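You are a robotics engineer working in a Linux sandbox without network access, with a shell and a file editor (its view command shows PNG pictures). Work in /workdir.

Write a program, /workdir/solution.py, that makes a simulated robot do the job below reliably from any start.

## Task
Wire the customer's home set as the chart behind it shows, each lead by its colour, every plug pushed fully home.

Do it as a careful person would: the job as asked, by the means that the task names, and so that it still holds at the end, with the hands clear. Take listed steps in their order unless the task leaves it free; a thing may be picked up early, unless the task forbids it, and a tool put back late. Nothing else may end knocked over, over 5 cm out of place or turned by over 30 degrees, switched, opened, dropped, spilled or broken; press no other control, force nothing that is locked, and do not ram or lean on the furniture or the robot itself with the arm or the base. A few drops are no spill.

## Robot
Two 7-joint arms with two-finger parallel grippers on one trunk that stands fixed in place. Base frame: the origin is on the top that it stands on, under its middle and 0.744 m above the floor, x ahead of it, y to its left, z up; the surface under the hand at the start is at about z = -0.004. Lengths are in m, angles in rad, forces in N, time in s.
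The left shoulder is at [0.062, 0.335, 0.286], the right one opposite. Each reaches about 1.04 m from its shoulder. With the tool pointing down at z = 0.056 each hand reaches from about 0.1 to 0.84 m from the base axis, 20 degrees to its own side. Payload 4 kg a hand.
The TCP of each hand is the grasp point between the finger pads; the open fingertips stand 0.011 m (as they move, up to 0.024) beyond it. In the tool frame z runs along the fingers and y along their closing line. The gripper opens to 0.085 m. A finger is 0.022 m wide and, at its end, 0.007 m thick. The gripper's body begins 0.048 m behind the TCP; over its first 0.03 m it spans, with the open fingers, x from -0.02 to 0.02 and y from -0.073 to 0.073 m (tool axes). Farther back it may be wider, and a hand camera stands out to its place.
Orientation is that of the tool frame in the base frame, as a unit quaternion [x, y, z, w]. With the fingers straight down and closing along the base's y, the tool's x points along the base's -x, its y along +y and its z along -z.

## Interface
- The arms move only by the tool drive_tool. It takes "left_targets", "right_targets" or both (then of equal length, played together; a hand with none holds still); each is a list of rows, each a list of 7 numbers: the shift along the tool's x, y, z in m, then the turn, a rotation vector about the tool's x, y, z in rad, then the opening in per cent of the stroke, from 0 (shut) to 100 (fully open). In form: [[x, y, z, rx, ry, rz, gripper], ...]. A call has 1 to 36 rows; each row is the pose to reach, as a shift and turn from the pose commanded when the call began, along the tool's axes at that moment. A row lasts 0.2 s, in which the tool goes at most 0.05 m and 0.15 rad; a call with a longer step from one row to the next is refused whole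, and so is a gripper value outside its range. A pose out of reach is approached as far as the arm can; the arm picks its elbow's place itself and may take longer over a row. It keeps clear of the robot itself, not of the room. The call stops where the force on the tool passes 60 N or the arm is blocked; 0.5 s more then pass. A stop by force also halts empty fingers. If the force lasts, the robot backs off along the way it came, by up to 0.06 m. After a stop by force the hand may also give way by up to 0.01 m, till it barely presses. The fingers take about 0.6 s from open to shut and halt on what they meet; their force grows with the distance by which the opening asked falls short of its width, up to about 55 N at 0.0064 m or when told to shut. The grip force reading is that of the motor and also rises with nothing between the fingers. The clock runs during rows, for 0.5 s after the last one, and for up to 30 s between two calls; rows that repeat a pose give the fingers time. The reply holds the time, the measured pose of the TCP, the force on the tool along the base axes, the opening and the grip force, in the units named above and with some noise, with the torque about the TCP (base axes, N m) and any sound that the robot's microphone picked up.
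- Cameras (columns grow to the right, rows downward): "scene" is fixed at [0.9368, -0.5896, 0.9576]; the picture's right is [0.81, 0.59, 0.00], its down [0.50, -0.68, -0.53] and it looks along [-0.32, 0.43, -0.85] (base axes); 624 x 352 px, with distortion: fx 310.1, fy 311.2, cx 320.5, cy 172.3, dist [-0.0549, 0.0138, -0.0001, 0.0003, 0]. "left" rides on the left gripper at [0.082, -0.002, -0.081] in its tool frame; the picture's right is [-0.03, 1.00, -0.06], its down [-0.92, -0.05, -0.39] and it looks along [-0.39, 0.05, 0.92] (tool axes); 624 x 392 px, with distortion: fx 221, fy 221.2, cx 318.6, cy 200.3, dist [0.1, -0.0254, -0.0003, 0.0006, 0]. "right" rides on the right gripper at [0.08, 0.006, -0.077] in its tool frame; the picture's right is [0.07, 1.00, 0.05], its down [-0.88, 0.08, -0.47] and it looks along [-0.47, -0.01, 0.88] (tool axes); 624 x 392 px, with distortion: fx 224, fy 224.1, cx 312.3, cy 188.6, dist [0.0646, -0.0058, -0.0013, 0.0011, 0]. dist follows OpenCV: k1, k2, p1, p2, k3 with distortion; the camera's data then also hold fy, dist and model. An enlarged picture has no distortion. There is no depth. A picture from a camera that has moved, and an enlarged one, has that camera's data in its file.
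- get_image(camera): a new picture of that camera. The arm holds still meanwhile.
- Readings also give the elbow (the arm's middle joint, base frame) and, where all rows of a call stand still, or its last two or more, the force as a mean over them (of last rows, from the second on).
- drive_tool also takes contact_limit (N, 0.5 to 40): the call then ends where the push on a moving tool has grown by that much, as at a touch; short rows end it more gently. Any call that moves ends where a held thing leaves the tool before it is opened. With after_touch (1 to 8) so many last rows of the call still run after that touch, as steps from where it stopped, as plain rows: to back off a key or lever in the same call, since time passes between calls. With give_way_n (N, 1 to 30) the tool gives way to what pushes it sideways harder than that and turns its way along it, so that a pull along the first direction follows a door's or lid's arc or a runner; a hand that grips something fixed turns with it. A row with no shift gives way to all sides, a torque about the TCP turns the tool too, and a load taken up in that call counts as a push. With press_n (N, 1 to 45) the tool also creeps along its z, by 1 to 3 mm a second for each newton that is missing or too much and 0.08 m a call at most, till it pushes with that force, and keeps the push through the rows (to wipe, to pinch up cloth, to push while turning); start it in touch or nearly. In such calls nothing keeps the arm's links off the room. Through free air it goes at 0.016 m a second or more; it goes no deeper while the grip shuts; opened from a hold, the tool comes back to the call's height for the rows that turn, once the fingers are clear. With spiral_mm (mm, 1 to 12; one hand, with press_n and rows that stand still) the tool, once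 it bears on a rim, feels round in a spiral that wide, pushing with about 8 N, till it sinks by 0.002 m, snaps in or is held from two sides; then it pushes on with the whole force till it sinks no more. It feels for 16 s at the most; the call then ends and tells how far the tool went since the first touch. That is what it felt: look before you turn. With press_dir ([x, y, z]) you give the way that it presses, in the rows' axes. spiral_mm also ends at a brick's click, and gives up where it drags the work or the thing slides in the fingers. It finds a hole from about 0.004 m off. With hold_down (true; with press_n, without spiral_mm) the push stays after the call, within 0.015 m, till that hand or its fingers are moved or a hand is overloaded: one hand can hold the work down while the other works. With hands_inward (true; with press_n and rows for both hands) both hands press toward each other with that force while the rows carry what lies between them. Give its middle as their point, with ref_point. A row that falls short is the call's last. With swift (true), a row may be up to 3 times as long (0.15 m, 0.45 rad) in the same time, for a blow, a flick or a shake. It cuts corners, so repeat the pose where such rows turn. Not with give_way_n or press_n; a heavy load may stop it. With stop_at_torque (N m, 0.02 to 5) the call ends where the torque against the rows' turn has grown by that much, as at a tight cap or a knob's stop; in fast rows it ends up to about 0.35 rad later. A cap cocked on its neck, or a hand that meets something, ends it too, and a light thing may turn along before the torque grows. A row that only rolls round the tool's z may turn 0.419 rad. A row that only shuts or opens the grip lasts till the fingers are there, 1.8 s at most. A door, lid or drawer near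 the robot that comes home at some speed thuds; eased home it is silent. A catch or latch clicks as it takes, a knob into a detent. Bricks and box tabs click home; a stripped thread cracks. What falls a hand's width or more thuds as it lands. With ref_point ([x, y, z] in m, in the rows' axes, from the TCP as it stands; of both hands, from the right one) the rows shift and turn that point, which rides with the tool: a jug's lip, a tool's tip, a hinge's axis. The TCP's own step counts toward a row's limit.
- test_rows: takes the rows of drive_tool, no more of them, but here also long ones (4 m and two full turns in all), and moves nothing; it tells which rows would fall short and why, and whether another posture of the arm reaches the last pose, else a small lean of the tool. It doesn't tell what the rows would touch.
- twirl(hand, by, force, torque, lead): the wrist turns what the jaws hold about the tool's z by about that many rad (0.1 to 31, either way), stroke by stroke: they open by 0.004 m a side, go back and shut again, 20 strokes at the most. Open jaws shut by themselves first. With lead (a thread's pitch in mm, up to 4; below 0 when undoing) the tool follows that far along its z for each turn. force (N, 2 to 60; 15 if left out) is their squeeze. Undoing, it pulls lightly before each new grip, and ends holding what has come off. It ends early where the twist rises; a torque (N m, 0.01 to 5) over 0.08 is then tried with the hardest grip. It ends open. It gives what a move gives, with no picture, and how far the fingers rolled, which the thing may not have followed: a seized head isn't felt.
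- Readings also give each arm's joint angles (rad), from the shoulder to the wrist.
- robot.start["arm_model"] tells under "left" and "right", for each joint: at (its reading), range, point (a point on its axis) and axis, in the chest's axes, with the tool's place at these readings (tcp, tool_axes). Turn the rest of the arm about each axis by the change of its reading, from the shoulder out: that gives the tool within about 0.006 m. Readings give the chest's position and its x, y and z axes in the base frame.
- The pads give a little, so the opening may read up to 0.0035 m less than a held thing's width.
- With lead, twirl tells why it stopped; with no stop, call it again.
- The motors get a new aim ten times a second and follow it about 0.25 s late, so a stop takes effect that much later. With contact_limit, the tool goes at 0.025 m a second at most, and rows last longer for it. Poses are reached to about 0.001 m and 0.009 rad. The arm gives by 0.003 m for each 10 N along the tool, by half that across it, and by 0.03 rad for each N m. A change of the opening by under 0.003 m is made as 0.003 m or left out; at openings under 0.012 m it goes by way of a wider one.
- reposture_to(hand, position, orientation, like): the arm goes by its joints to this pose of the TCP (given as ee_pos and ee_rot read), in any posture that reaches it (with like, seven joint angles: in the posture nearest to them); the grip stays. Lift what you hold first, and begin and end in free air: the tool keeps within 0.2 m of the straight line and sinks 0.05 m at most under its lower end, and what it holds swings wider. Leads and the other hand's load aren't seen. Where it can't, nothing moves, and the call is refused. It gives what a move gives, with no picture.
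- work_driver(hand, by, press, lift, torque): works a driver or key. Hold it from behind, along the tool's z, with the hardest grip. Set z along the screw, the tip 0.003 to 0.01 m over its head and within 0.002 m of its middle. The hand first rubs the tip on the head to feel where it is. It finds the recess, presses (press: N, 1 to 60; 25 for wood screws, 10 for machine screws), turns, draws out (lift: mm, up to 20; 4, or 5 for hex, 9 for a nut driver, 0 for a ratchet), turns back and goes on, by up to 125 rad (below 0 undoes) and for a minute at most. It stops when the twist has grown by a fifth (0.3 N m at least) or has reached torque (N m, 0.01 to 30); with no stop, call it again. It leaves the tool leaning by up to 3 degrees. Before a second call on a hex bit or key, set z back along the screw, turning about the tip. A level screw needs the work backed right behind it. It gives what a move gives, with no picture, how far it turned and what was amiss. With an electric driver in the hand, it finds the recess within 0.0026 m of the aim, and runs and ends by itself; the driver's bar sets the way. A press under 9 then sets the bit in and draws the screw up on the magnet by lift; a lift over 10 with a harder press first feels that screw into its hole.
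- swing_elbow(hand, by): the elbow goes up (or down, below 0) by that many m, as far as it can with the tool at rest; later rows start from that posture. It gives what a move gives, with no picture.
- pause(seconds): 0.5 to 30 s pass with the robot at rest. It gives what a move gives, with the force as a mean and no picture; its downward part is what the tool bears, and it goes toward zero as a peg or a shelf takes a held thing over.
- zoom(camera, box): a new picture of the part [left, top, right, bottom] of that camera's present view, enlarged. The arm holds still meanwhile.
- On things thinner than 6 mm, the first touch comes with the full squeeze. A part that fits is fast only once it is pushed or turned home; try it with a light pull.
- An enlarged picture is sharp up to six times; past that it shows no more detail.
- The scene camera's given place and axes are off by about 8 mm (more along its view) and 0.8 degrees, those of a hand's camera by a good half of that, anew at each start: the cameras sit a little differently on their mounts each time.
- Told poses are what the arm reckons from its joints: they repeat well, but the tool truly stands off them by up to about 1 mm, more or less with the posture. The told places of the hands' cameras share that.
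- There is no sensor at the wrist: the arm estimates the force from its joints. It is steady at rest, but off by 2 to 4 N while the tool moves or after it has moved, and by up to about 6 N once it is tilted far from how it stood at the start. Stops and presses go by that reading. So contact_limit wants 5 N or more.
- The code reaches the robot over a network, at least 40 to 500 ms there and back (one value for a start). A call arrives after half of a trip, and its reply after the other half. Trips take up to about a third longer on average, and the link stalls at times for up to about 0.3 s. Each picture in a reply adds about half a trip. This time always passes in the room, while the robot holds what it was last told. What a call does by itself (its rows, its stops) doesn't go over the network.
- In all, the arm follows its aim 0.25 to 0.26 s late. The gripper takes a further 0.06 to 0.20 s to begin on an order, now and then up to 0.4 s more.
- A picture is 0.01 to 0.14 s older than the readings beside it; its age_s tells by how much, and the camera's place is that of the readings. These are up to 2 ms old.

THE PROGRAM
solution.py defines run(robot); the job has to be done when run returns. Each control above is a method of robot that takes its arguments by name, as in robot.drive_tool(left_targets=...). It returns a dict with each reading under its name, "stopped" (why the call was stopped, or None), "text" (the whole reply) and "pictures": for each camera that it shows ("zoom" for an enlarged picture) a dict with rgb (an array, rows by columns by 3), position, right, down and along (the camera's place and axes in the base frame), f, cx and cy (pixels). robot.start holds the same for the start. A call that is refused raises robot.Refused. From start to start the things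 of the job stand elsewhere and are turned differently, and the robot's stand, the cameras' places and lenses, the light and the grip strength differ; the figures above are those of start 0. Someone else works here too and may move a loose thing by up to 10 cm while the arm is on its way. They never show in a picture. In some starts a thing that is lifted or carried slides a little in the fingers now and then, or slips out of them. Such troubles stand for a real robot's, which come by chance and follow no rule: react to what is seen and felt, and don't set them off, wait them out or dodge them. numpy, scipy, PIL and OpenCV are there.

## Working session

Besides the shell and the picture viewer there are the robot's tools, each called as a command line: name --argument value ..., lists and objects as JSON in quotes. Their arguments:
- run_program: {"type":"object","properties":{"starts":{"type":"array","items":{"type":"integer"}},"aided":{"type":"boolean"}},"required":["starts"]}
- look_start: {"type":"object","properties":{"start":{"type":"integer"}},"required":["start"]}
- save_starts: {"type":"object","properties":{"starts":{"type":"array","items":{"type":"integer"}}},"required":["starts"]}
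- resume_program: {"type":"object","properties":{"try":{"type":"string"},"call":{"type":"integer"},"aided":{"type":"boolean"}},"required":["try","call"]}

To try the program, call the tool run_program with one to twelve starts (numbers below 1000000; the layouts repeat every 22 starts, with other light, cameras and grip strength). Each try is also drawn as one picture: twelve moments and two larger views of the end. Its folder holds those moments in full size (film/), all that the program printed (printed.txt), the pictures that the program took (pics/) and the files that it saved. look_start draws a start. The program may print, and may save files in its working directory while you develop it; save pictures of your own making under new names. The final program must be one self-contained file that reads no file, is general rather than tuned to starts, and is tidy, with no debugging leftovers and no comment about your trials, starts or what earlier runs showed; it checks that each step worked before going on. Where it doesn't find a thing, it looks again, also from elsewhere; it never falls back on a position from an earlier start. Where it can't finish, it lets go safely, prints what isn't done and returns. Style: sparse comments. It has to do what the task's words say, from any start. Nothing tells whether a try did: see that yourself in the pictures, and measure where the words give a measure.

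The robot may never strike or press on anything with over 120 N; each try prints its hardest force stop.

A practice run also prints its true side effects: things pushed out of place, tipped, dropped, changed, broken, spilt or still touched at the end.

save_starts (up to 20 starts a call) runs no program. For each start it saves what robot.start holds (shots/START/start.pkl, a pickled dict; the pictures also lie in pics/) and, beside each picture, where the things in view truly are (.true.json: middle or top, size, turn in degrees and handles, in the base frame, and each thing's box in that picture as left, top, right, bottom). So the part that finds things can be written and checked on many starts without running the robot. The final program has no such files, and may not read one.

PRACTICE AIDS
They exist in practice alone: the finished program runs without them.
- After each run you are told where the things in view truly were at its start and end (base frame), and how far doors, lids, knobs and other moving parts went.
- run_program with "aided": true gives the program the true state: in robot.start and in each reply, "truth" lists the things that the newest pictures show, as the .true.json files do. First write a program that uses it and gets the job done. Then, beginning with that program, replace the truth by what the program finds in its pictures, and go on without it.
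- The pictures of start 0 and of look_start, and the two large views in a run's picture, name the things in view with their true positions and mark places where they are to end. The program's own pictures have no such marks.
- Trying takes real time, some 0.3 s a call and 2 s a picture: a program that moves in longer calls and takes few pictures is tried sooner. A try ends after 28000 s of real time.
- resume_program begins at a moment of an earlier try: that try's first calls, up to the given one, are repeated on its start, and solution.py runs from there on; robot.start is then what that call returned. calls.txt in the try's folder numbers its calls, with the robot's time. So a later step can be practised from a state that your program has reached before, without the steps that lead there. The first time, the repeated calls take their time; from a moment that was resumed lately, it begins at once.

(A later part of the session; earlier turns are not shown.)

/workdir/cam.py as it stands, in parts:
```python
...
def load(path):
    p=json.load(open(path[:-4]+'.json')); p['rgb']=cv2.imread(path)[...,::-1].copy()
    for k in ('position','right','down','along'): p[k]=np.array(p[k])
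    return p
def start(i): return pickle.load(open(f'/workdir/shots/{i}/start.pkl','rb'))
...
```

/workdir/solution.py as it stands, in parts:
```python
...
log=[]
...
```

View /workdir/v/a.png

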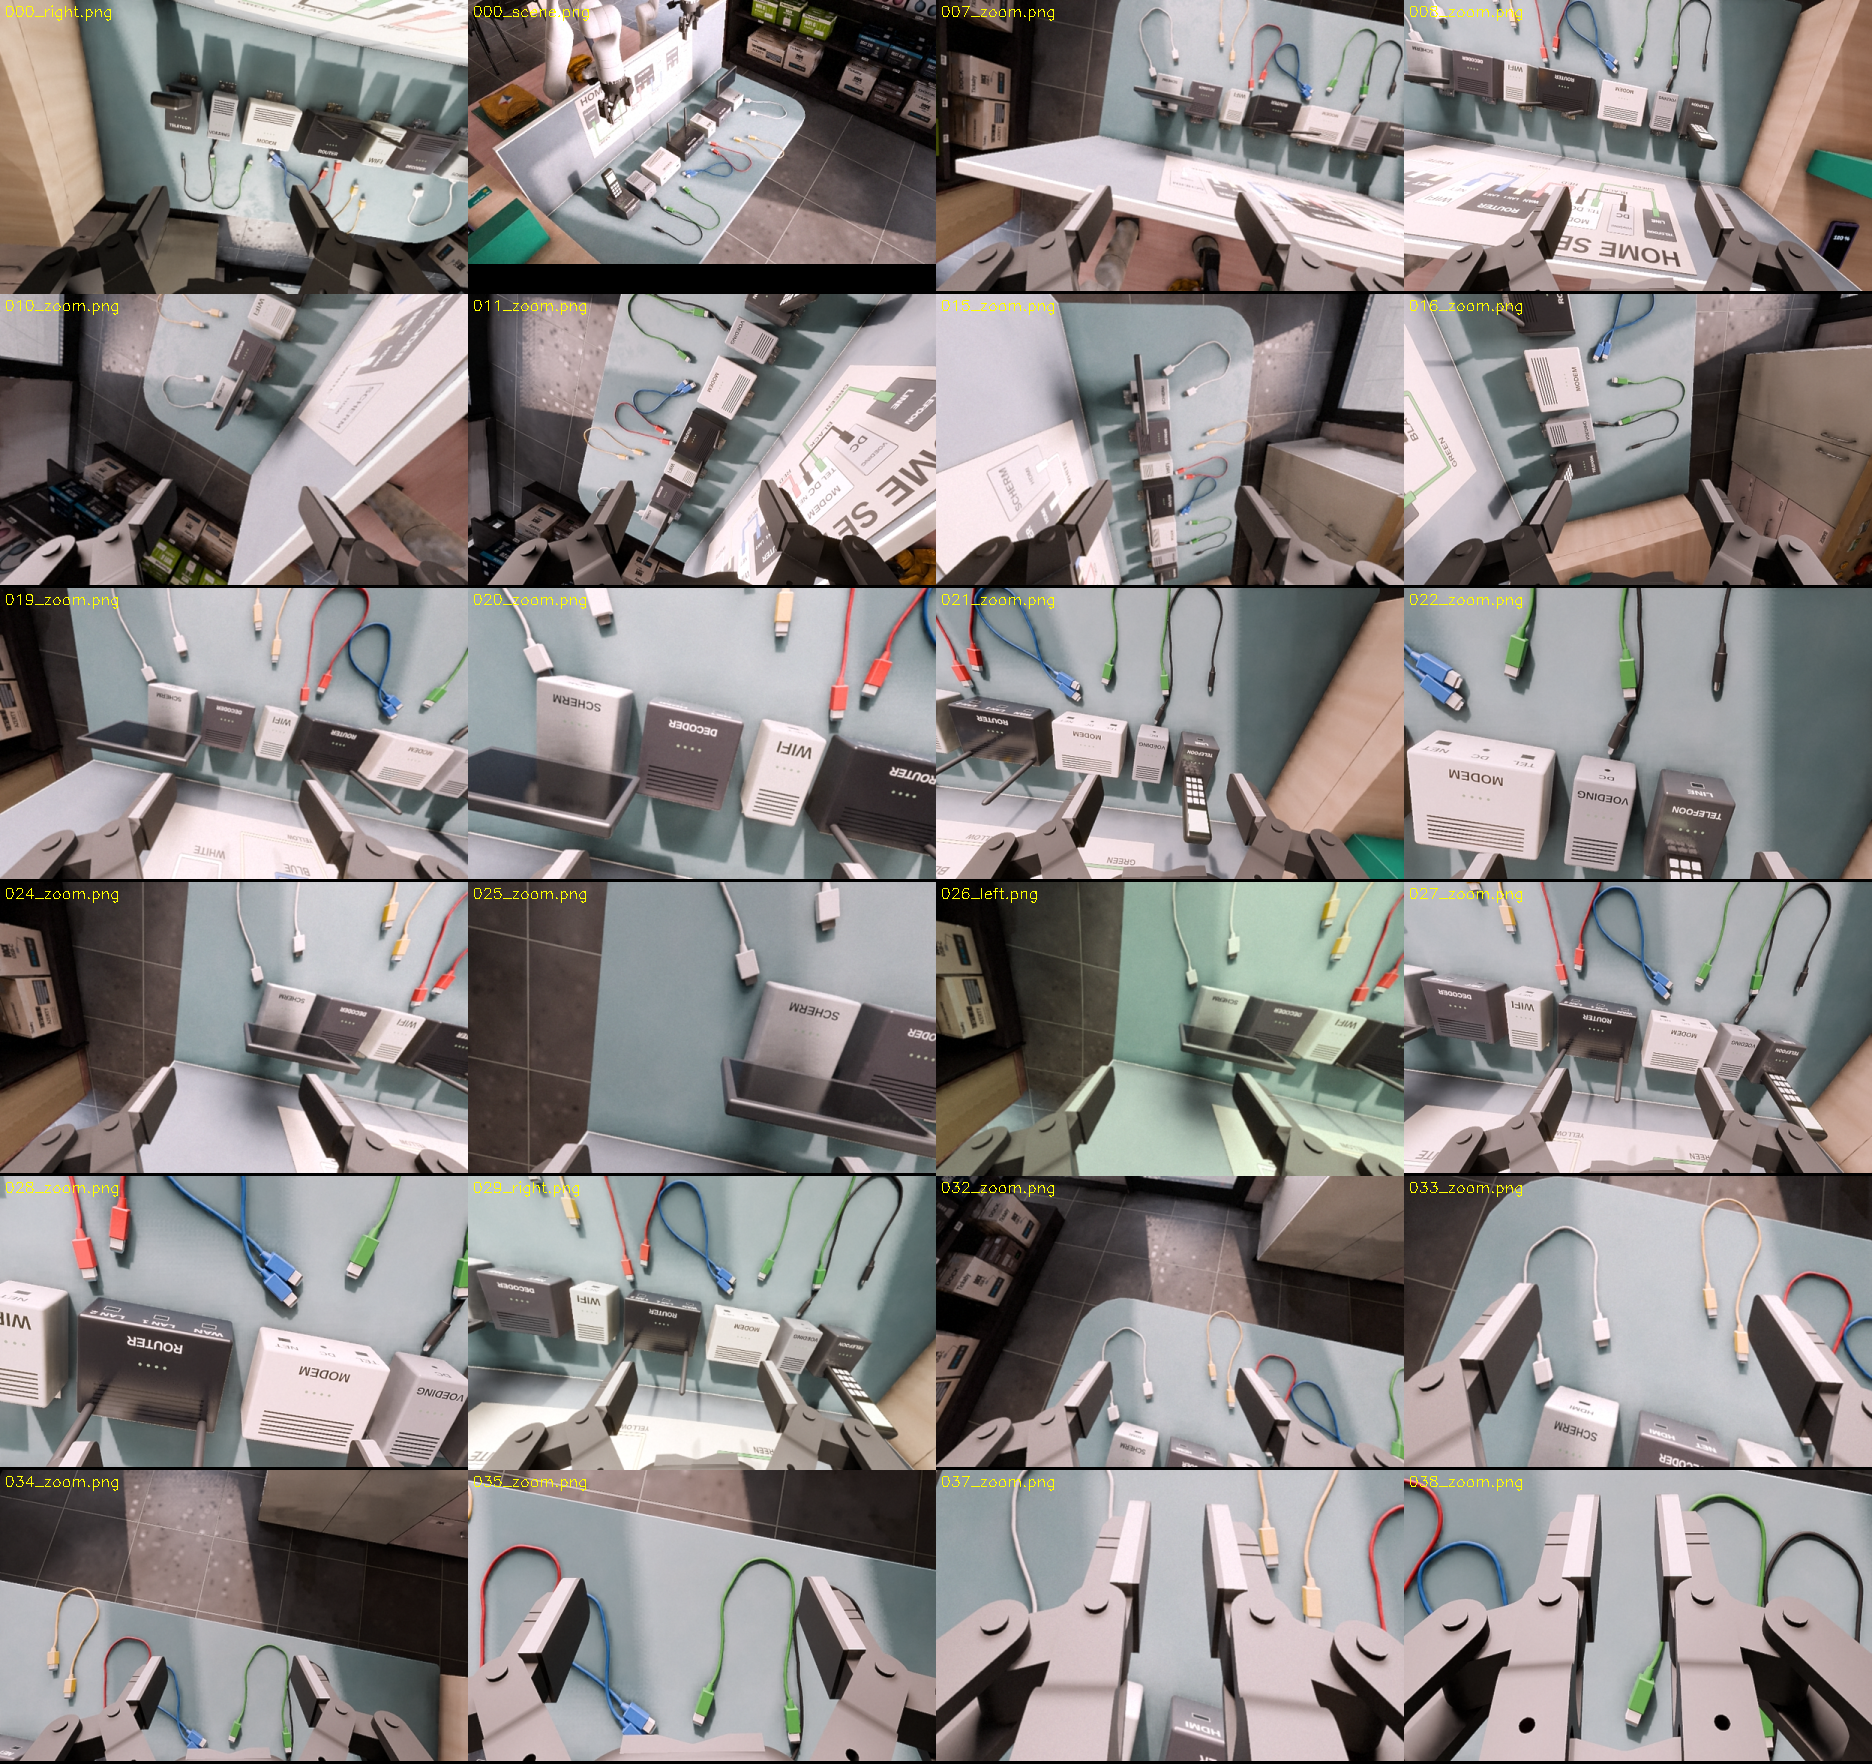

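```bash
cd /workdir && ls && cat lib0.py && cat cam.py && cat ba0.py && cat mont.py && nproc && free -g
```

```text
ba0.py
cam.py
lib0.py
mont.py
pics
reach.py
runs
shots
solution.py
start0
v
import numpy as np, json, time
from scipy.spatial.transform import Rotation as Rot
np.set_printoptions(precision=4,suppress=True,linewidth=200)
DOWN=Rot.from_quat([0,1,0,0])
def ori(yaw,tilt=0):
    return Rot.from_euler('z',yaw,degrees=True)*Rot.from_euler('y',tilt,degrees=True)*DOWN
class B:
    def __init__(s,robot): s.r=robot; s.st=robot.start; s.g={'left':100,'right':100}
    def pose(s,h): return np.array(s.st[h+'_ee_pos']),Rot.from_quat(s.st[h+'_ee_rot'])
    def show(s,h,tag=''):
        t=s.st; print(tag,h,t['clock'],t[h+'_ee_pos'],'F',t[h+'_force'],'w',t[h+'_grip_width'],t[h+'_grip_force'],'q',t[h+'_joint angles'],'E',t[h+'_elbow'],t['stopped'])
    def go(s,h,p=None,R=None,g=None,step=0.03,rot=0.12,hold=0,**kw):
        p0,R0=s.pose(h)
        d=np.zeros(3) if p is None else R0.inv().apply(np.array(p)-p0)
        w=np.zeros(3) if R is None else (R0.inv()*R).as_rotvec()
        if g is not None: s.g[h]=g
        n=int(max(1,np.ceil(np.linalg.norm(d)/step),np.ceil(np.linalg.norm(w)/rot)))
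        n=min(n,36-hold)
        rows=[[*(d*k/n),*(w*k/n),s.g[h]] for k in list(range(1,n+1))+[n]*hold]
        s.st=s.r.drive_tool(**{h+'_targets':np.array(rows).tolist()},**kw); s.show(h); return s.st
def fk(st,h,q):
    m=st['arm_model'][h]; R=np.eye(3); t=np.zeros(3); P=[];A=[]
    c=np.array(st['chest position'])
    for p,a,d in zip(np.array(m['point']),np.array(m['axis']),np.array(q)-m['at']):
        P.append(R@p+t+c);A.append(R@a)
        M=Rot.from_rotvec(a/np.linalg.norm(a)*d).as_matrix(); t=R@(p-M@p)+t; R=R@M
    return np.array(P),np.array(A),R@m['tcp']+t+c,R@np.array(m['tool_axes']).T
def edge_rel(st,h,q,e0,ed):
    P,A,T,R=fk(st,h,q); u=A[2]*np.sign(A[2]@(P[3]-P[2])); n=np.cross(u,ed); n/=np.linalg.norm(n)
    if n[2]>0:n=-n
    d=(e0-P[2])@n; s=np.linalg.lstsq(np.c_[u,-ed,n],e0-P[2],rcond=None)[0][0]
    return round(d,4),round(s,3),round(float(np.degrees(np.arcsin(n@A[3]))),1)
L1,L2,L3=0.4207,0.3144,0.3095
def unit(v): return v/np.linalg.norm(v)
def Rz(a): return Rot.from_euler('z',a).as_matrix()
def Ry(a): return Rot.from_euler('y',a).as_matrix()
def ik(h,p,R,sw):
    sg=1 if h=='left' else -1
    R=R.as_matrix(); S=np.array([0.0602,0.33*sg,0.2859]); W=np.array(p)-L3*R[:,2]; d=np.linalg.norm(W-S)
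    u=(W-S)/d; a=(L1*L1-L2*L2+d*d)/2/d
    if a>L1: return None
    up=unit(np.array([0,0,1.])-u*u[2]); sd=np.cross(u,up)*sg
    E=S+a*u+np.sqrt(L1*L1-a*a)*(np.cos(sw)*up+np.sin(sw)*sd)
    e=unit(E-S); a1=np.arctan2(e[1],e[0]); a2=np.arccos(e[2]); M=Rz(a1)@Ry(a2)
    f=M.T@unit(W-E); a3=np.arctan2(f[1],f[0]); a4=np.arccos(f[2]); M=M@Rz(a3)@Ry(a4)
    a5,a6,a7=Rot.from_matrix(M.T@R@np.diag([-1,-1,1])).as_euler('ZYZ')
    return np.array([-sg*a1,a2,sg*a3,a4,sg*a5,a6,sg*a7])
def rep(b,h,p,R,sw=0):
    q=ik(h,p,R,sw)
    try: b.st=b.r.reposture_to(hand=h,position=list(map(float,p)),orientation=R.as_quat().tolist(),like=q.tolist())
    except b.r.Refused as e: print('REFUSED',e); return False
    print('want',q); b.show(h,'rep'); return True
def proj(p,X):
    R=np.array([p['right'],p['down'],p['along']]); c=(np.asarray(X)-p['position'])@R.T
    x,y=c[...,0]/c[...,2],c[...,1]/c[...,2]
    if p.get('dist') is not None:
        k1,k2,p1,p2,k3=p['dist']; r=np.minimum(x*x+y*y,3); s=1+k1*r+k2*r*r+k3*r**3
        x,y=x*s+2*p1*x*y+p2*(r+2*x*x),y*s+p1*(r+2*y*y)+2*p2*x*y
    return np.stack([p['f']*x+p['cx'],p.get('fy',p['f'])*y+p['cy']],-1)
def camnow(b,h):
    s=b.r.start; c=dict(s['pictures'][h]); p,R=b.pose(h); D=R*Rot.from_quat(s[h+'_ee_rot']).inv()
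    c['position']=p+D.apply(c['position']-s[h+'_ee_pos'])
    for k in ('right','down','along'): c[k]=D.apply(c[k])
    return c
def zm(b,h,X,w,hh=None):
    u,v=proj(camnow(b,h),np.array(X)); hh=int(w*0.62); u=np.clip(u,w/2,624-w/2); v=np.clip(v,hh/2,392-hh/2)
    r=b.r.zoom(camera=h,box=[int(u-w/2),int(v-hh/2),int(u-w/2)+w,int(v-hh/2)+hh]); print(r['text'],r['pictures']['zoom']['rgb'].shape); return r['pictures']['zoom']
def tr(r,c):
    for t in r.get('truth',[]):
        if t['name']==c+' plug': print('   truth',t['centre'],t['yaw'],t['tilt'],t['foot_top_z'])
def extra(r): return [l for l in r['text'].split('\n') if not l.startswith(('left_','right_','clock','chest')) and 'joints allow' not in l]
def step(b,h,d,n=1,hold=2,**kw):
    p,R=b.pose(h); d=R.inv().apply(d)
    r=b.st=b.r.drive_tool(**{h+'_targets':[[*map(float,d*k/n),0,0,0,b.g[h]] for k in list(range(1,n+1))+[n]*hold]},**kw)
    print(r['clock'],r[h+'_ee_pos'],r[h+'_ee_rot'],r[h+'_force'],r[h+'_ft_torque'],r[h+'_grip_width'],extra(r)); return r
import numpy as np, cv2, json, pickle
def load(path):
    p=json.load(open(path[:-4]+'.json')); p['rgb']=cv2.imread(path)[...,::-1].copy()
    for k in ('position','right','down','along'): p[k]=np.array(p[k])
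    return p
def start(i): return pickle.load(open(f'/workdir/shots/{i}/start.pkl','rb'))
def proj(p,X):
    R=np.array([p['right'],p['down'],p['along']]); c=(np.asarray(X)-p['position'])@R.T
    x,y=c[...,0]/c[...,2],c[...,1]/c[...,2]
    if p.get('dist') is not None:
        k1,k2,p1,p2,k3=p['dist']; r=np.minimum(x*x+y*y,3); s=1+k1*r+k2*r*r+k3*r**3
        x,y=x*s+2*p1*x*y+p2*(r+2*x*x),y*s+p1*(r+2*y*y)+2*p2*x*y
    return np.stack([p['f']*x+p['cx'],p.get('fy',p['f'])*y+p['cy']],-1)
def ray(p,uv):
    K=np.array([[p['f'],0,p['cx']],[0,p.get('fy',p['f']),p['cy']],[0,0,1.]])
    n=cv2.undistortPoints(np.array(uv,float).reshape(-1,1,2),K,np.array(p.get('dist',np.zeros(5)),float)).reshape(-1,2)
    return np.c_[n,np.ones(len(n))]@np.array([p['right'],p['down'],p['along']])
def hit(p,uv,z):
    d=ray(p,uv); return p['position']+d*((z-p['position'][2])/d[:,2])[:,None]
def ortho(p,z,x0,x1,y0,y1,res):
    X,Y=np.meshgrid(np.arange(x0,x1,res),np.arange(y0,y1,res),indexing='ij')
    uv=proj(p,np.stack([X,Y,X*0+z],-1)).astype(np.float32)
    return cv2.remap(p['rgb'],uv[...,0],uv[...,1],cv2.INTER_LINEAR)
from cam import *
import glob,itertools
from scipy.spatial.transform import Rotation as Rot
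from scipy.optimize import least_squares
np.set_printoptions(precision=4,suppress=True,linewidth=200)
def axes(p): return np.array([p['right'],p['down'],p['along']]).T
def fix(p,x):
    q=dict(p); A=axes(p); q['position']=p['position']+A@x[:3]; A=A@Rot.from_rotvec(x[3:]).as_matrix()
    q['right'],q['down'],q['along']=A.T; return q
def ba(P,verbose=True):
    sift=cv2.SIFT_create(contrastThreshold=0.02); F=[]
    for p in P:
        k,d=sift.detectAndCompute(cv2.cvtColor(p['rgb'],cv2.COLOR_RGB2GRAY),None)
        F.append((ray(p,np.array([a.pt for a in k])+OFF)@axes(p),d))
    M=[]
    for i,j in itertools.combinations(range(len(P)),2):
        if np.linalg.norm(P[i]['position']-P[j]['position'])<0.02: continue
        m=[a for a,b in cv2.BFMatcher().knnMatch(F[i][1],F[j][1],k=2) if a.distance<0.75*b.distance]
        M+=[(i,j,*F[i][0][a.queryIdx],*F[j][0][a.trainIdx]) for a in m]
    M=np.array(M); A=np.array([axes(p) for p in P]); C=np.array([p['position'] for p in P]); f=np.array([p['f'] for p in P])
    def res(x,M):
        i,j=M[:,0].astype(int),M[:,1].astype(int); c=C+A@x[:3]; R=A@Rot.from_rotvec(x[3:]).as_matrix()
        a=np.einsum('nij,nj->ni',R[i],M[:,2:5]); b=np.einsum('nij,nj->ni',R[j],M[:,5:8]); t=c[j]-c[i]
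        e=(np.cross(a,b)*t).sum(1)
        ga=np.einsum('nji,nj->ni',R[i],np.cross(b,t))[:,:2]/f[i,None]; gb=np.einsum('nji,nj->ni',R[j],np.cross(t,a))[:,:2]/f[j,None]
        return e/np.sqrt((ga**2).sum(1)+(gb**2).sum(1))
    x=np.zeros(6)
    for gate in (8,2,1):
        K=M[np.abs(res(x,M))<gate]
        s=least_squares(lambda x:np.r_[res(x,K)/0.3,x/0.01],x,loss='soft_l1'); x=s.x
    if verbose: print(len(M),len(K),np.std(res(x,K)).round(3),x*1000,1000*np.sqrt(np.diag(np.linalg.inv(s.jac.T@s.jac))))
    return x
OFF=0.25
def tri(obs):
    A=0;b=0
    for p,uv in obs:
        d=ray(p,[np.array(uv)+0.5])[0]; d/=np.linalg.norm(d); M=(np.eye(3)-np.outer(d,d))*p['f']**2; A=A+M; b=b+M@p['position']
    X=np.linalg.solve(A,b); return X,[np.round(proj(p,X)-0.5-uv,1) for p,uv in obs]
if __name__=='__main__':
    fs=[f for f in sorted(glob.glob('runs/00[89]*/pics/*.png')) if 'left' not in f and 'scene' not in f and 0<int(f.split('/')[-1][:3])<32]
    P={f.split('/')[-1][:3]:load(f) for f in fs}; print(P.keys())
    x=ba(list(P.values())); P={k:fix(p,x) for k,p in P.items()}
    print('DC',tri([(P['022'],(330,132)),(P['015'],(334.5,273.5)),(P['019'],(283.5,348))]))
    print('NET',tri([(P['015'],(289,272.5)),(P['019'],(225,346))]))
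    print('LAN1',tri([(P['029'],(311,125.5)),(P['015'],(153,271))]))
    print('LAN2',tri([(P['029'],(69,118)),(P['015'],(98,270))]))
    print(hit(P['016'],[(296,530),(346,541),(269,624),(318,636),(264,662),(302,672),(330,501)],0.007))
    print(hit(P['029'],[(20,36),(620,54)],-0.005))
    d=ray(P['029'],[(276,108),(348,110),(274,140),(348,144),(311,125.5),(69,118),(556,133),(311,232)]); c=P['029']['position']; print(c+d*((0.5685-c[0])/d[:,0])[:,None])
import sys,cv2,numpy as np
def mont(ims,cols,out,scale=1,labels=None):
    ims=[cv2.imread(i) if isinstance(i,str) else i for i in ims]
    if scale!=1: ims=[cv2.resize(i,None,fx=scale,fy=scale,interpolation=cv2.INTER_CUBIC if scale>1 else cv2.INTER_AREA) for i in ims]
    h=max(i.shape[0] for i in ims);w=max(i.shape[1] for i in ims)
    rows=(len(ims)+cols-1)//cols
    o=np.zeros((rows*h,cols*w,3),np.uint8)
    for k,i in enumerate(ims):
        r,c=divmod(k,cols);o[r*h:r*h+i.shape[0],c*w:c*w+i.shape[1]]=i
        if labels: cv2.putText(o,str(labels[k]),(c*w+4,r*h+16),0,0.5,(0,255,255),1)
    cv2.imwrite(out,o)
if __name__=='__main__':
    import os
    f=sys.argv[4:]
    mont(f,int(sys.argv[2]),sys.argv[1],float(sys.argv[3]),[os.path.basename(x) for x in f])
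2
               total        used        free      shared  buff/cache   available
Mem:               3           0           3           0           0           3
Swap:              0           0           0
```

```bash
cd /workdir && tail -60 solution.py; ls runs; ls runs/012_start1 runs/012_start1/pics; cat runs/012_start1/calls.txt | cut -c1-200
```

```text
    q=ik(h,p,R,sw)
    try: b.st=b.r.reposture_to(hand=h,position=list(map(float,p)),orientation=R.as_quat().tolist(),like=q.tolist())
    except b.r.Refused as e: print('REFUSED',e); return False
    print('want',q); b.show(h,'rep'); return True
def proj(p,X):
    R=np.array([p['right'],p['down'],p['along']]); c=(np.asarray(X)-p['position'])@R.T
    x,y=c[...,0]/c[...,2],c[...,1]/c[...,2]
    if p.get('dist') is not None:
        k1,k2,p1,p2,k3=p['dist']; r=np.minimum(x*x+y*y,3); s=1+k1*r+k2*r*r+k3*r**3
        x,y=x*s+2*p1*x*y+p2*(r+2*x*x),y*s+p1*(r+2*y*y)+2*p2*x*y
    return np.stack([p['f']*x+p['cx'],p.get('fy',p['f'])*y+p['cy']],-1)
def camnow(b,h):
    s=b.r.start; c=dict(s['pictures'][h]); p,R=b.pose(h); D=R*Rot.from_quat(s[h+'_ee_rot']).inv()
    c['position']=p+D.apply(c['position']-s[h+'_ee_pos'])
    for k in ('right','down','along'): c[k]=D.apply(c[k])
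    return c
def zm(b,h,X,w,hh=None):
    u,v=proj(camnow(b,h),np.array(X)); hh=int(w*0.62); u=np.clip(u,w/2,624-w/2); v=np.clip(v,hh/2,392-hh/2)
    r=b.r.zoom(camera=h,box=[int(u-w/2),int(v-hh/2),int(u-w/2)+w,int(v-hh/2)+hh]); print(r['text'],r['pictures']['zoom']['rgb'].shape); return r['pictures']['zoom']
def tr(r,c):
    for t in r.get('truth',[]):
        if t['name']==c+' plug': print('   truth',t['centre'],t['yaw'],t['tilt'],t['foot_top_z'])
def extra(r): return [l for l in r['text'].split('\n') if not l.startswith(('left_','right_','clock','chest')) and 'joints allow' not in l]
def step(b,h,d,n=1,hold=2,**kw):
    p,R=b.pose(h); d=R.inv().apply(d)
    r=b.st=b.r.drive_tool(**{h+'_targets':[[*map(float,d*k/n),0,0,0,b.g[h]] for k in list(range(1,n+1))+[n]*hold]},**kw)
    print(r['clock'],r[h+'_ee_pos'],r[h+'_ee_rot'],r[h+'_force'],r[h+'_ft_torque'],r[h+'_grip_width'],extra(r)); return r
def lean(yaw,t): return Rot.from_euler('y',-t,degrees=True)*ori(yaw)
def both(b,T,step=0.035):
    rows={}; D={}
    for h,(p,R) in T.items():
        p0,R0=b.pose(h); D[h]=(R0.inv().apply(np.array(p)-p0),(R0.inv()*R).as_rotvec())
    n=int(max(max(1,np.ceil(np.linalg.norm(d)/step),np.ceil(np.linalg.norm(w)/0.13)) for d,w in D.values()))
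    b.st=b.r.drive_tool(**{h+'_targets':[[*map(float,d*k/n),*map(float,w*k/n),b.g[h]] for k in list(range(1,n+1))+[n]] for h,(d,w) in D.items()})
    print(extra(b.st),b.st['left_joint angles'],b.st['right_joint angles'])
    log.append({k:v for k,v in b.st.items() if k!='pictures'})
log=[]
def run(robot):
    import pickle
    b=B(robot); H=('left','right'); Y={'left':0.15,'right':-0.37}
    both(b,{h:([*b.pose(h)[0][:2],max(0.425,b.pose(h)[0][2])],DOWN) for h in H})
    both(b,{h:([*b.pose(h)[0][:2],0.5],lean(0,20 if h=='left' else 12)) for h in H})
    for h in H: rep(b,h,[0.46,Y[h],0.49],lean(180,12))
    def pics(*boxes):
        for h in H:
            for box in boxes:
                r=robot.zoom(camera=h,box=box) if box else robot.get_image(camera=h)
                p=list(r['pictures'].values())[0]; p.update(hand=h,box=box,truth=r.get('truth'),ee=b.pose(h),w=b.st[h+'_grip_width']); log.append(p)
    F=[0,0,624,388]
    pics(F)
    both(b,{h:([0.5,Y[h]+0.05,0.46],lean(105,12)) for h in H}); pics(F)
    both(b,{h:([0.56,Y[h],0.44],lean(180,12)) for h in H})
    both(b,{h:([0.58,Y[h]-0.03,0.42],lean(255,14)) for h in H}); pics(F)
    both(b,{h:([0.62,Y[h]-0.12,0.28],lean(180,0)) for h in H}); pics(F,[156,70,468,264])
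    both(b,{h:([0.63,Y[h]+0.12,0.28],lean(180,0)) for h in H}); pics(F,[156,70,468,264],None)
    both(b,{h:([0.8,Y[h]-(0.05 if h=='left' else 0),0.29],lean(180,35)) for h in H}); pics(F,[130,165,494,392])
    b.g={h:20 for h in H}
    both(b,{h:b.pose(h) for h in H}); pics([182,220,442,382])
    pickle.dump(log,open('log.pkl','wb'))
    print(' '*1500)
003_start13
004_start13
005_start20
006_start20
007_start20
008_start20
009_start20
010_start20
011_start20
012_start1
012_start11
012_start13
012_start2
012_start4
012_start7
runs/012_start1:
calls.txt
film
film.png
log.pkl
pics
printed.txt
solution.py

runs/012_start1/pics:
000_left.json
000_left.png
000_right.json
000_right.png
000_scene.json
000_scene.png
007_zoom.json
007_zoom.png
008_zoom.json
008_zoom.png
010_zoom.json
010_zoom.png
011_zoom.json
011_zoom.png
015_zoom.json
015_zoom.png
016_zoom.json
016_zoom.png
019_zoom.json
019_zoom.png
020_zoom.json
020_zoom.png
021_zoom.json
021_zoom.png
022_zoom.json
022_zoom.png
024_zoom.json
024_zoom.png
025_zoom.json
025_zoom.png
026_left.json
026_left.png
027_zoom.json
027_zoom.png
028_zoom.json
028_zoom.png
029_right.json
029_right.png
032_zoom.json
032_zoom.png
033_zoom.json
033_zoom.png
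034_zoom.json
034_zoom.png
035_zoom.json
035_zoom.png
037_zoom.json
037_zoom.png
038_zoom.json
038_zoom.png
1 1.2 s drive_tool
2 2.6 s drive_tool
3 11.7 s reposture_to
4 19.1 s reposture_to
5 19.2 s zoom
6 19.3 s zoom
7 22.3 s drive_tool
8 22.4 s zoom
9 22.5 s zoom
10 25.6 s drive_tool
11 28.6 s drive_tool
12 28.6 s zoom
13 28.8 s zoom
14 31.8 s drive_tool
15 31.9 s zoom
16 32.0 s zoom
17 32.1 s zoom
18 32.3 s zoom
19 34.5 s drive_tool
20 34.6 s zoom
21 34.7 s zoom
22 34.9 s get_image
23 35.0 s zoom
24 35.1 s zoom
25 35.2 s get_image
26 37.6 s drive_tool
27 37.7 s zoom
28 37.8 s zoom
29 37.9 s zoom
30 38.0 s zoom
31 39.7 s drive_tool
32 39.8 s zoom
33 39.9 s zoom
```

```bash
cd /workdir && P=runs/012_start1/pics && python3 mont.py v/a.png 3 1 $P/007_zoom.png $P/008_zoom.png $P/010_zoom.png $P/011_zoom.png $P/015_zoom.png $P/016_zoom.png $P/019_zoom.png $P/020_zoom.png $P/022_zoom.png $P/033_zoom.png $P/035_zoom.png $P/038_zoom.png
```

```text
(no output)
```

View /workdir/v/a.png

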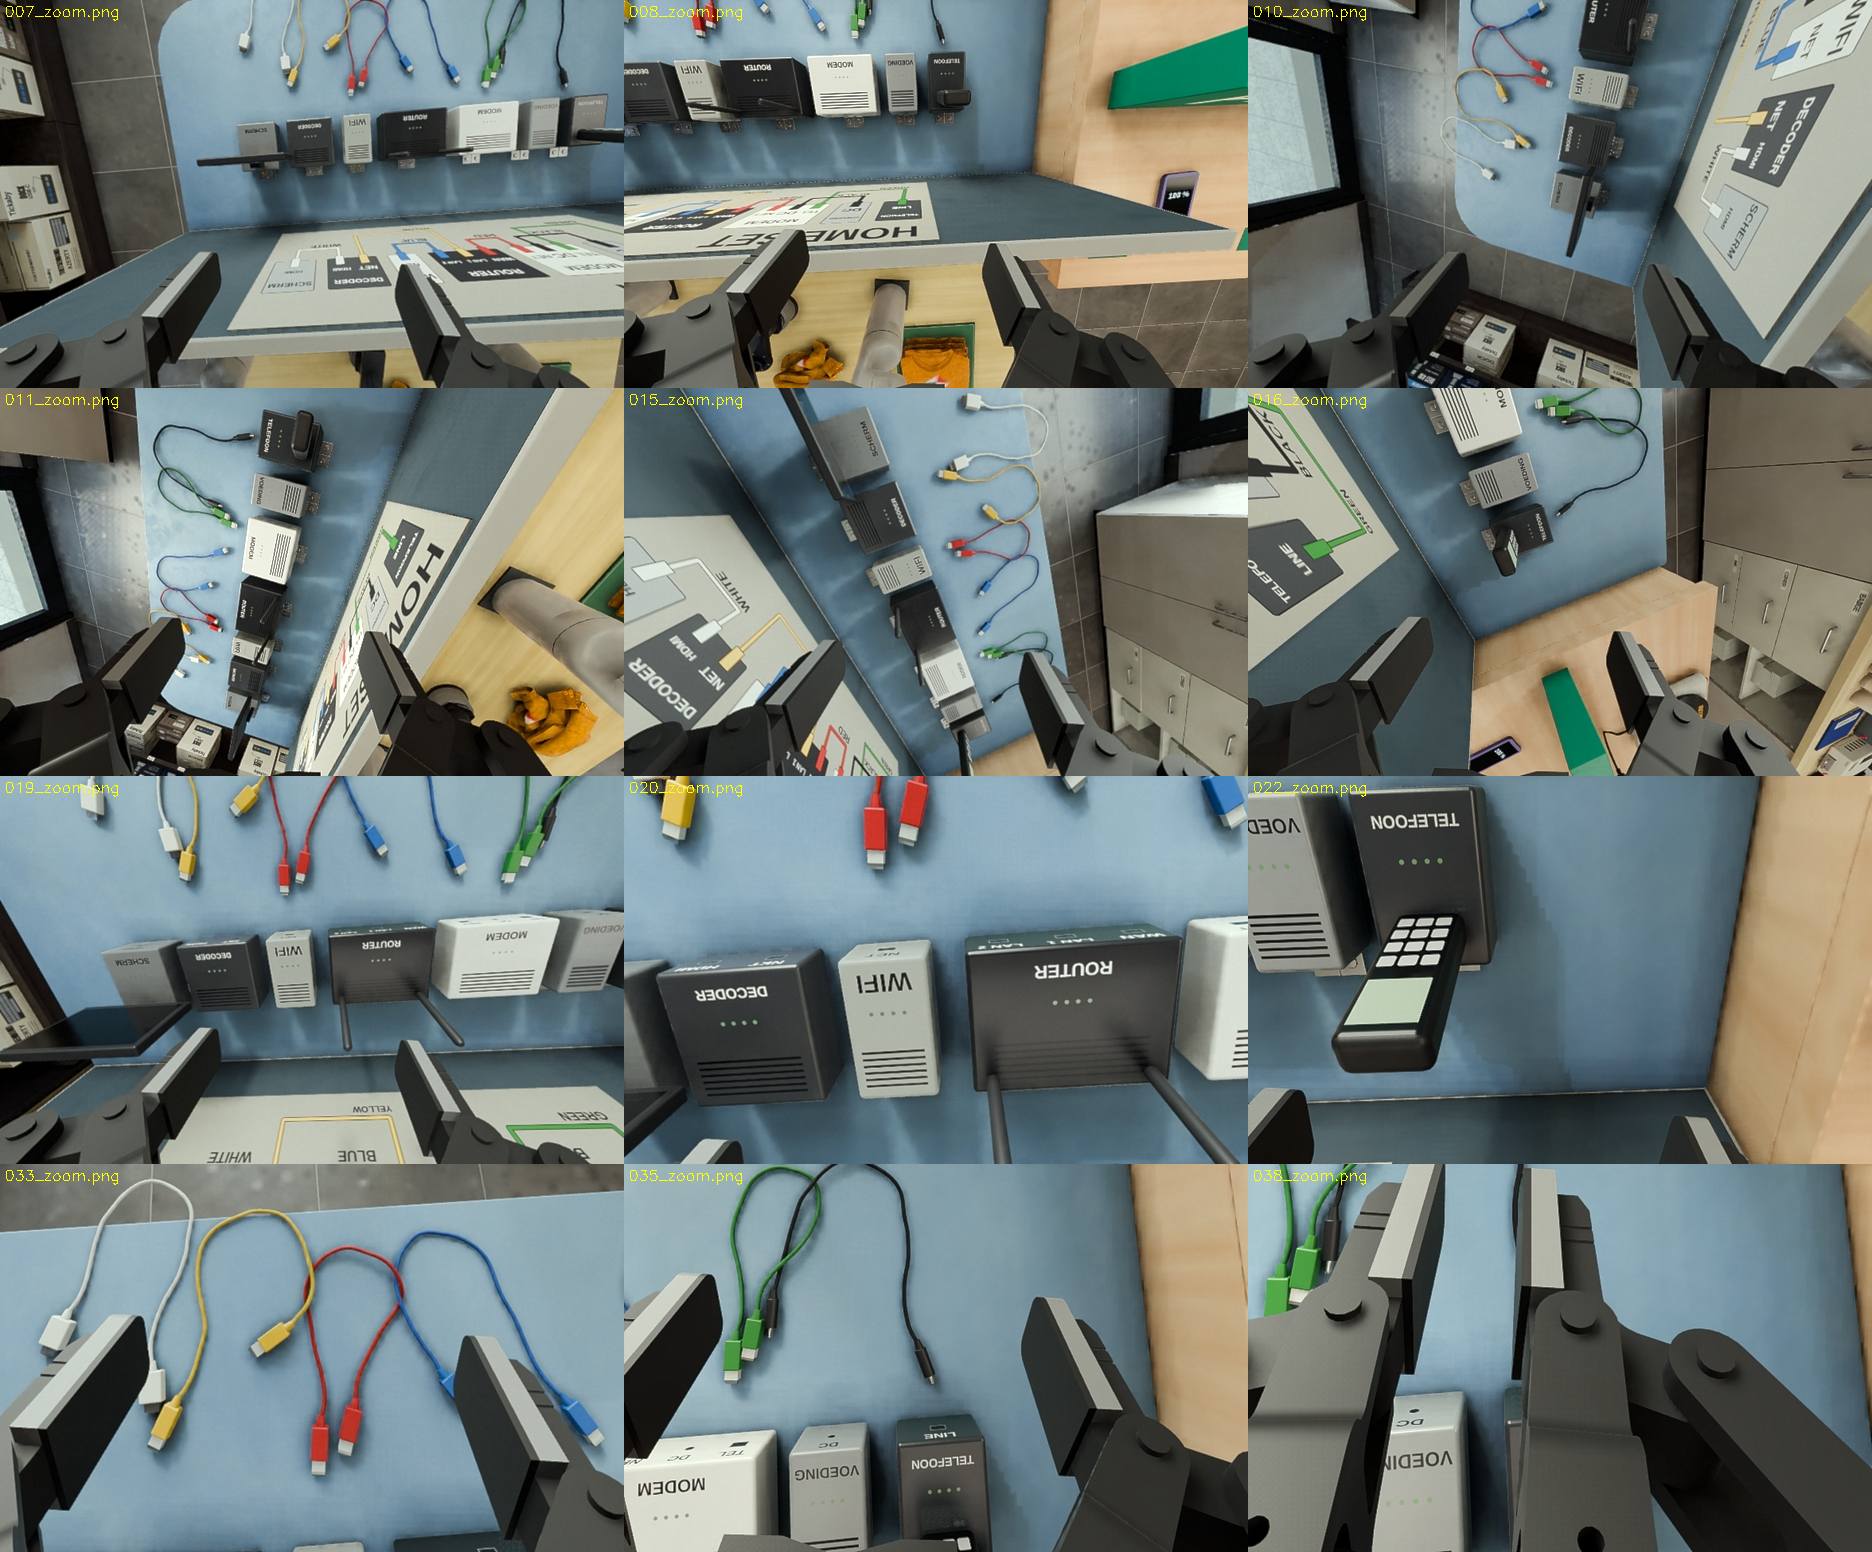

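View /workdir/start0/pics/000_scene.png

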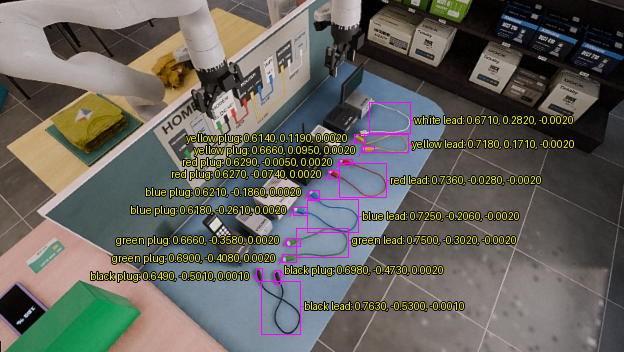

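```bash
cd /workdir && ls runs/00[89]*/pics/*.png runs/01[01]*/pics/*.png; cat runs/011_start20/calls.txt | tail -30; cat start0/pics/000_left.json; python3 - <<'E'
import pickle
s=pickle.load(open('shots/0/start.pkl','rb'))
print(s.keys()); print(s['arm_model']['right']); print({k:(v if k!='rgb' else v.shape) for k,v in s['pictures']['left'].items()})
L=pickle.load(open('runs/012_start1/log.pkl','rb'))
for l in L:
    if 'rgb' in l: print({k:(v if k!='rgb' else v.shape) for k,v in l.items() if k!='truth'}); print(l['truth'][:3]); break
E
```

```text
runs/008_start20/pics/000_left.png
runs/008_start20/pics/000_right.png
runs/008_start20/pics/000_scene.png
runs/008_start20/pics/005_right.png
runs/008_start20/pics/006_zoom.png
runs/008_start20/pics/008_zoom.png
runs/008_start20/pics/011_zoom.png
runs/008_start20/pics/015_right.png
runs/008_start20/pics/016_zoom.png
runs/008_start20/pics/017_zoom.png
runs/008_start20/pics/019_right.png
runs/009_start20/pics/020_left.png
runs/009_start20/pics/021_right.png
runs/009_start20/pics/022_zoom.png
runs/009_start20/pics/024_right.png
runs/009_start20/pics/025_zoom.png
runs/009_start20/pics/028_right.png
runs/009_start20/pics/029_zoom.png
runs/009_start20/pics/037_left.png
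runs/009_start20/pics/038_zoom.png
runs/009_start20/pics/039_zoom.png
runs/010_start20/pics/021_right.png
runs/010_start20/pics/028_zoom.png
runs/010_start20/pics/031_zoom.png
runs/010_start20/pics/033_zoom.png
runs/010_start20/pics/035_zoom.png
runs/010_start20/pics/036_scene.png
runs/010_start20/pics/038_zoom.png
runs/010_start20/pics/039_right.png
runs/010_start20/pics/040_zoom.png
runs/011_start20/pics/040_right.png
runs/011_start20/pics/050_zoom.png
runs/011_start20/pics/056_zoom.png
runs/011_start20/pics/067_zoom.png
runs/011_start20/pics/069_zoom.png
runs/011_start20/pics/084_zoom.png
runs/011_start20/pics/088_zoom.png
runs/011_start20/pics/089_zoom.png
43 53.4 s drive_tool
44 54.6 s drive_tool
45 54.7 s zoom
46 56.0 s drive_tool
47 57.2 s drive_tool
48 58.5 s drive_tool
49 59.7 s drive_tool
50 60.9 s drive_tool
51 62.2 s drive_tool
52 63.4 s drive_tool
53 64.6 s drive_tool
54 64.7 s zoom
55 64.9 s zoom
56 66.2 s drive_tool
57 67.4 s drive_tool
58 68.7 s drive_tool
59 69.9 s drive_tool
60 71.1 s drive_tool
61 72.3 s drive_tool
62 73.6 s drive_tool
63 74.8 s drive_tool
64 76.1 s drive_tool
65 77.3 s drive_tool
66 78.5 s drive_tool
67 79.7 s drive_tool
68 79.9 s zoom
69 82.0 s drive_tool
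70 83.4 s drive_tool
71 83.6 s zoom
72 83.8 s zoom
{"position": [0.4578, 0.0636, 0.4306], "right": [0.0308, 0.9977, 0.062], "down": [0.92, -0.0525, 0.3885], "along": [0.3907, 0.045, -0.9194], "f": 221.0, "cx": 318.6, "cy": 200.3, "fy": 221.2, "dist": [0.1, -0.0254, -0.0003, 0.0006, 0], "model": "radial", "age_s": 0.018}dict_keys(['stopped', 'text', 'clock', 'left_ee_pos', 'left_ee_rot', 'left_force', 'left_ft_torque', 'left_grip_width', 'left_grip_force', 'left_joint angles', 'left_elbow', 'right_ee_pos', 'right_ee_rot', 'right_force', 'right_ft_torque', 'right_grip_width', 'right_grip_force', 'right_joint angles', 'right_elbow', 'chest position', 'chest axes', 'pictures', 'arm_model'])
{'at': [2.20837, -0.64699, 1.21719, 1.69908, 0.60511, 1.67587, 2.14274], 'range': [[-3.05433, 3.05433], [-2.19911, 2.19911], [-3.05433, 3.05433], [0.03491, 2.53073], [-3.05433, 3.05433], [-2.04204, 2.04204], [-3.05433, 3.05433]], 'point': [[0.06, -0.33, -0.1283], [0.0643, -0.3268, 0.0], [0.1449, -0.4249, 0.1679], [0.2158, -0.5243, 0.3394], [0.3235, -0.3475, 0.3649], [0.3804, -0.2589, 0.376], [0.3803, -0.2588, 0.2085]], 'axis': [[0.0, 0.0, 1.0], [-0.8035, -0.5953, 0.0], [-0.3589, 0.4844, -0.7979], [-0.7239, 0.3952, 0.5655], [-0.5385, -0.836, -0.105], [-0.8407, 0.5416, -0.0003], [-0.0004, 0.0, 1.0]], 'slides': [False, False, False, False, False, False, False], 'tcp': [0.3803, -0.2588, 0.0665], 'tool_axes': [[-1.0, 0.0004, -0.0004], [0.0004, 1.0, 0.0], [0.0004, 0.0, -1.0]]}
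{'position': array([0.4578, 0.0636, 0.4306]), 'right': array([0.0308, 0.9977, 0.062 ]), 'down': array([ 0.92  , -0.0525,  0.3885]), 'along': array([ 0.3907,  0.045 , -0.9194]), 'f': 221.0, 'cx': 318.6, 'cy': 200.3, 'fy': 221.2, 'dist': array([ 0.1   , -0.0254, -0.0003,  0.0006,  0.    ]), 'model': 'radial', 'age_s': 0.018, 'rgb': (392, 624, 3)}
{'position': array([0.5194, 0.1457, 0.5847]), 'right': array([ 0.0507, -0.9984, -0.0255]), 'down': array([-0.986 , -0.0542,  0.1579]), 'along': array([-0.159 ,  0.0171, -0.9871]), 'f': 224.6, 'cx': 319.5, 'cy': 198.8, 'age_s': 0.051, 'rgb': (388, 624, 3), 'hand': 'left', 'box': [0, 0, 624, 388], 'ee': (array([0.46  , 0.1498, 0.4903]), Rotation.from_matrix(array([[ 0.97796525, -0.00376603,  0.20873379],
                            [-0.00418558, -0.99999001,  0.00156835],
                            [ 0.20872579, -0.00240746, -0.97797124]]))), 'w': 0.0852}
[{'name': 'green lead', 'centre': [0.85, -0.247, -0.004], 'corners': [[0.756, -0.227, -0.001], [0.756, -0.227, -0.001], [0.906, -0.287, -0.005], [0.916, -0.234, -0.005]], 'top_z': 0.001}, {'name': 'green plug', 'centre': [0.754, -0.244, 0.0], 'size': [0.015, 0.013, 0.049], 'yaw': 84.0, 'tilt': 87, 'foot_top_z': [-0.008, 0.007]}, {'name': 'green plug', 'centre': [0.733, -0.228, -0.001], 'size': [0.015, 0.013, 0.049], 'yaw': 92.0, 'tilt': 90, 'foot_top_z': [-0.007, 0.005]}]
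```

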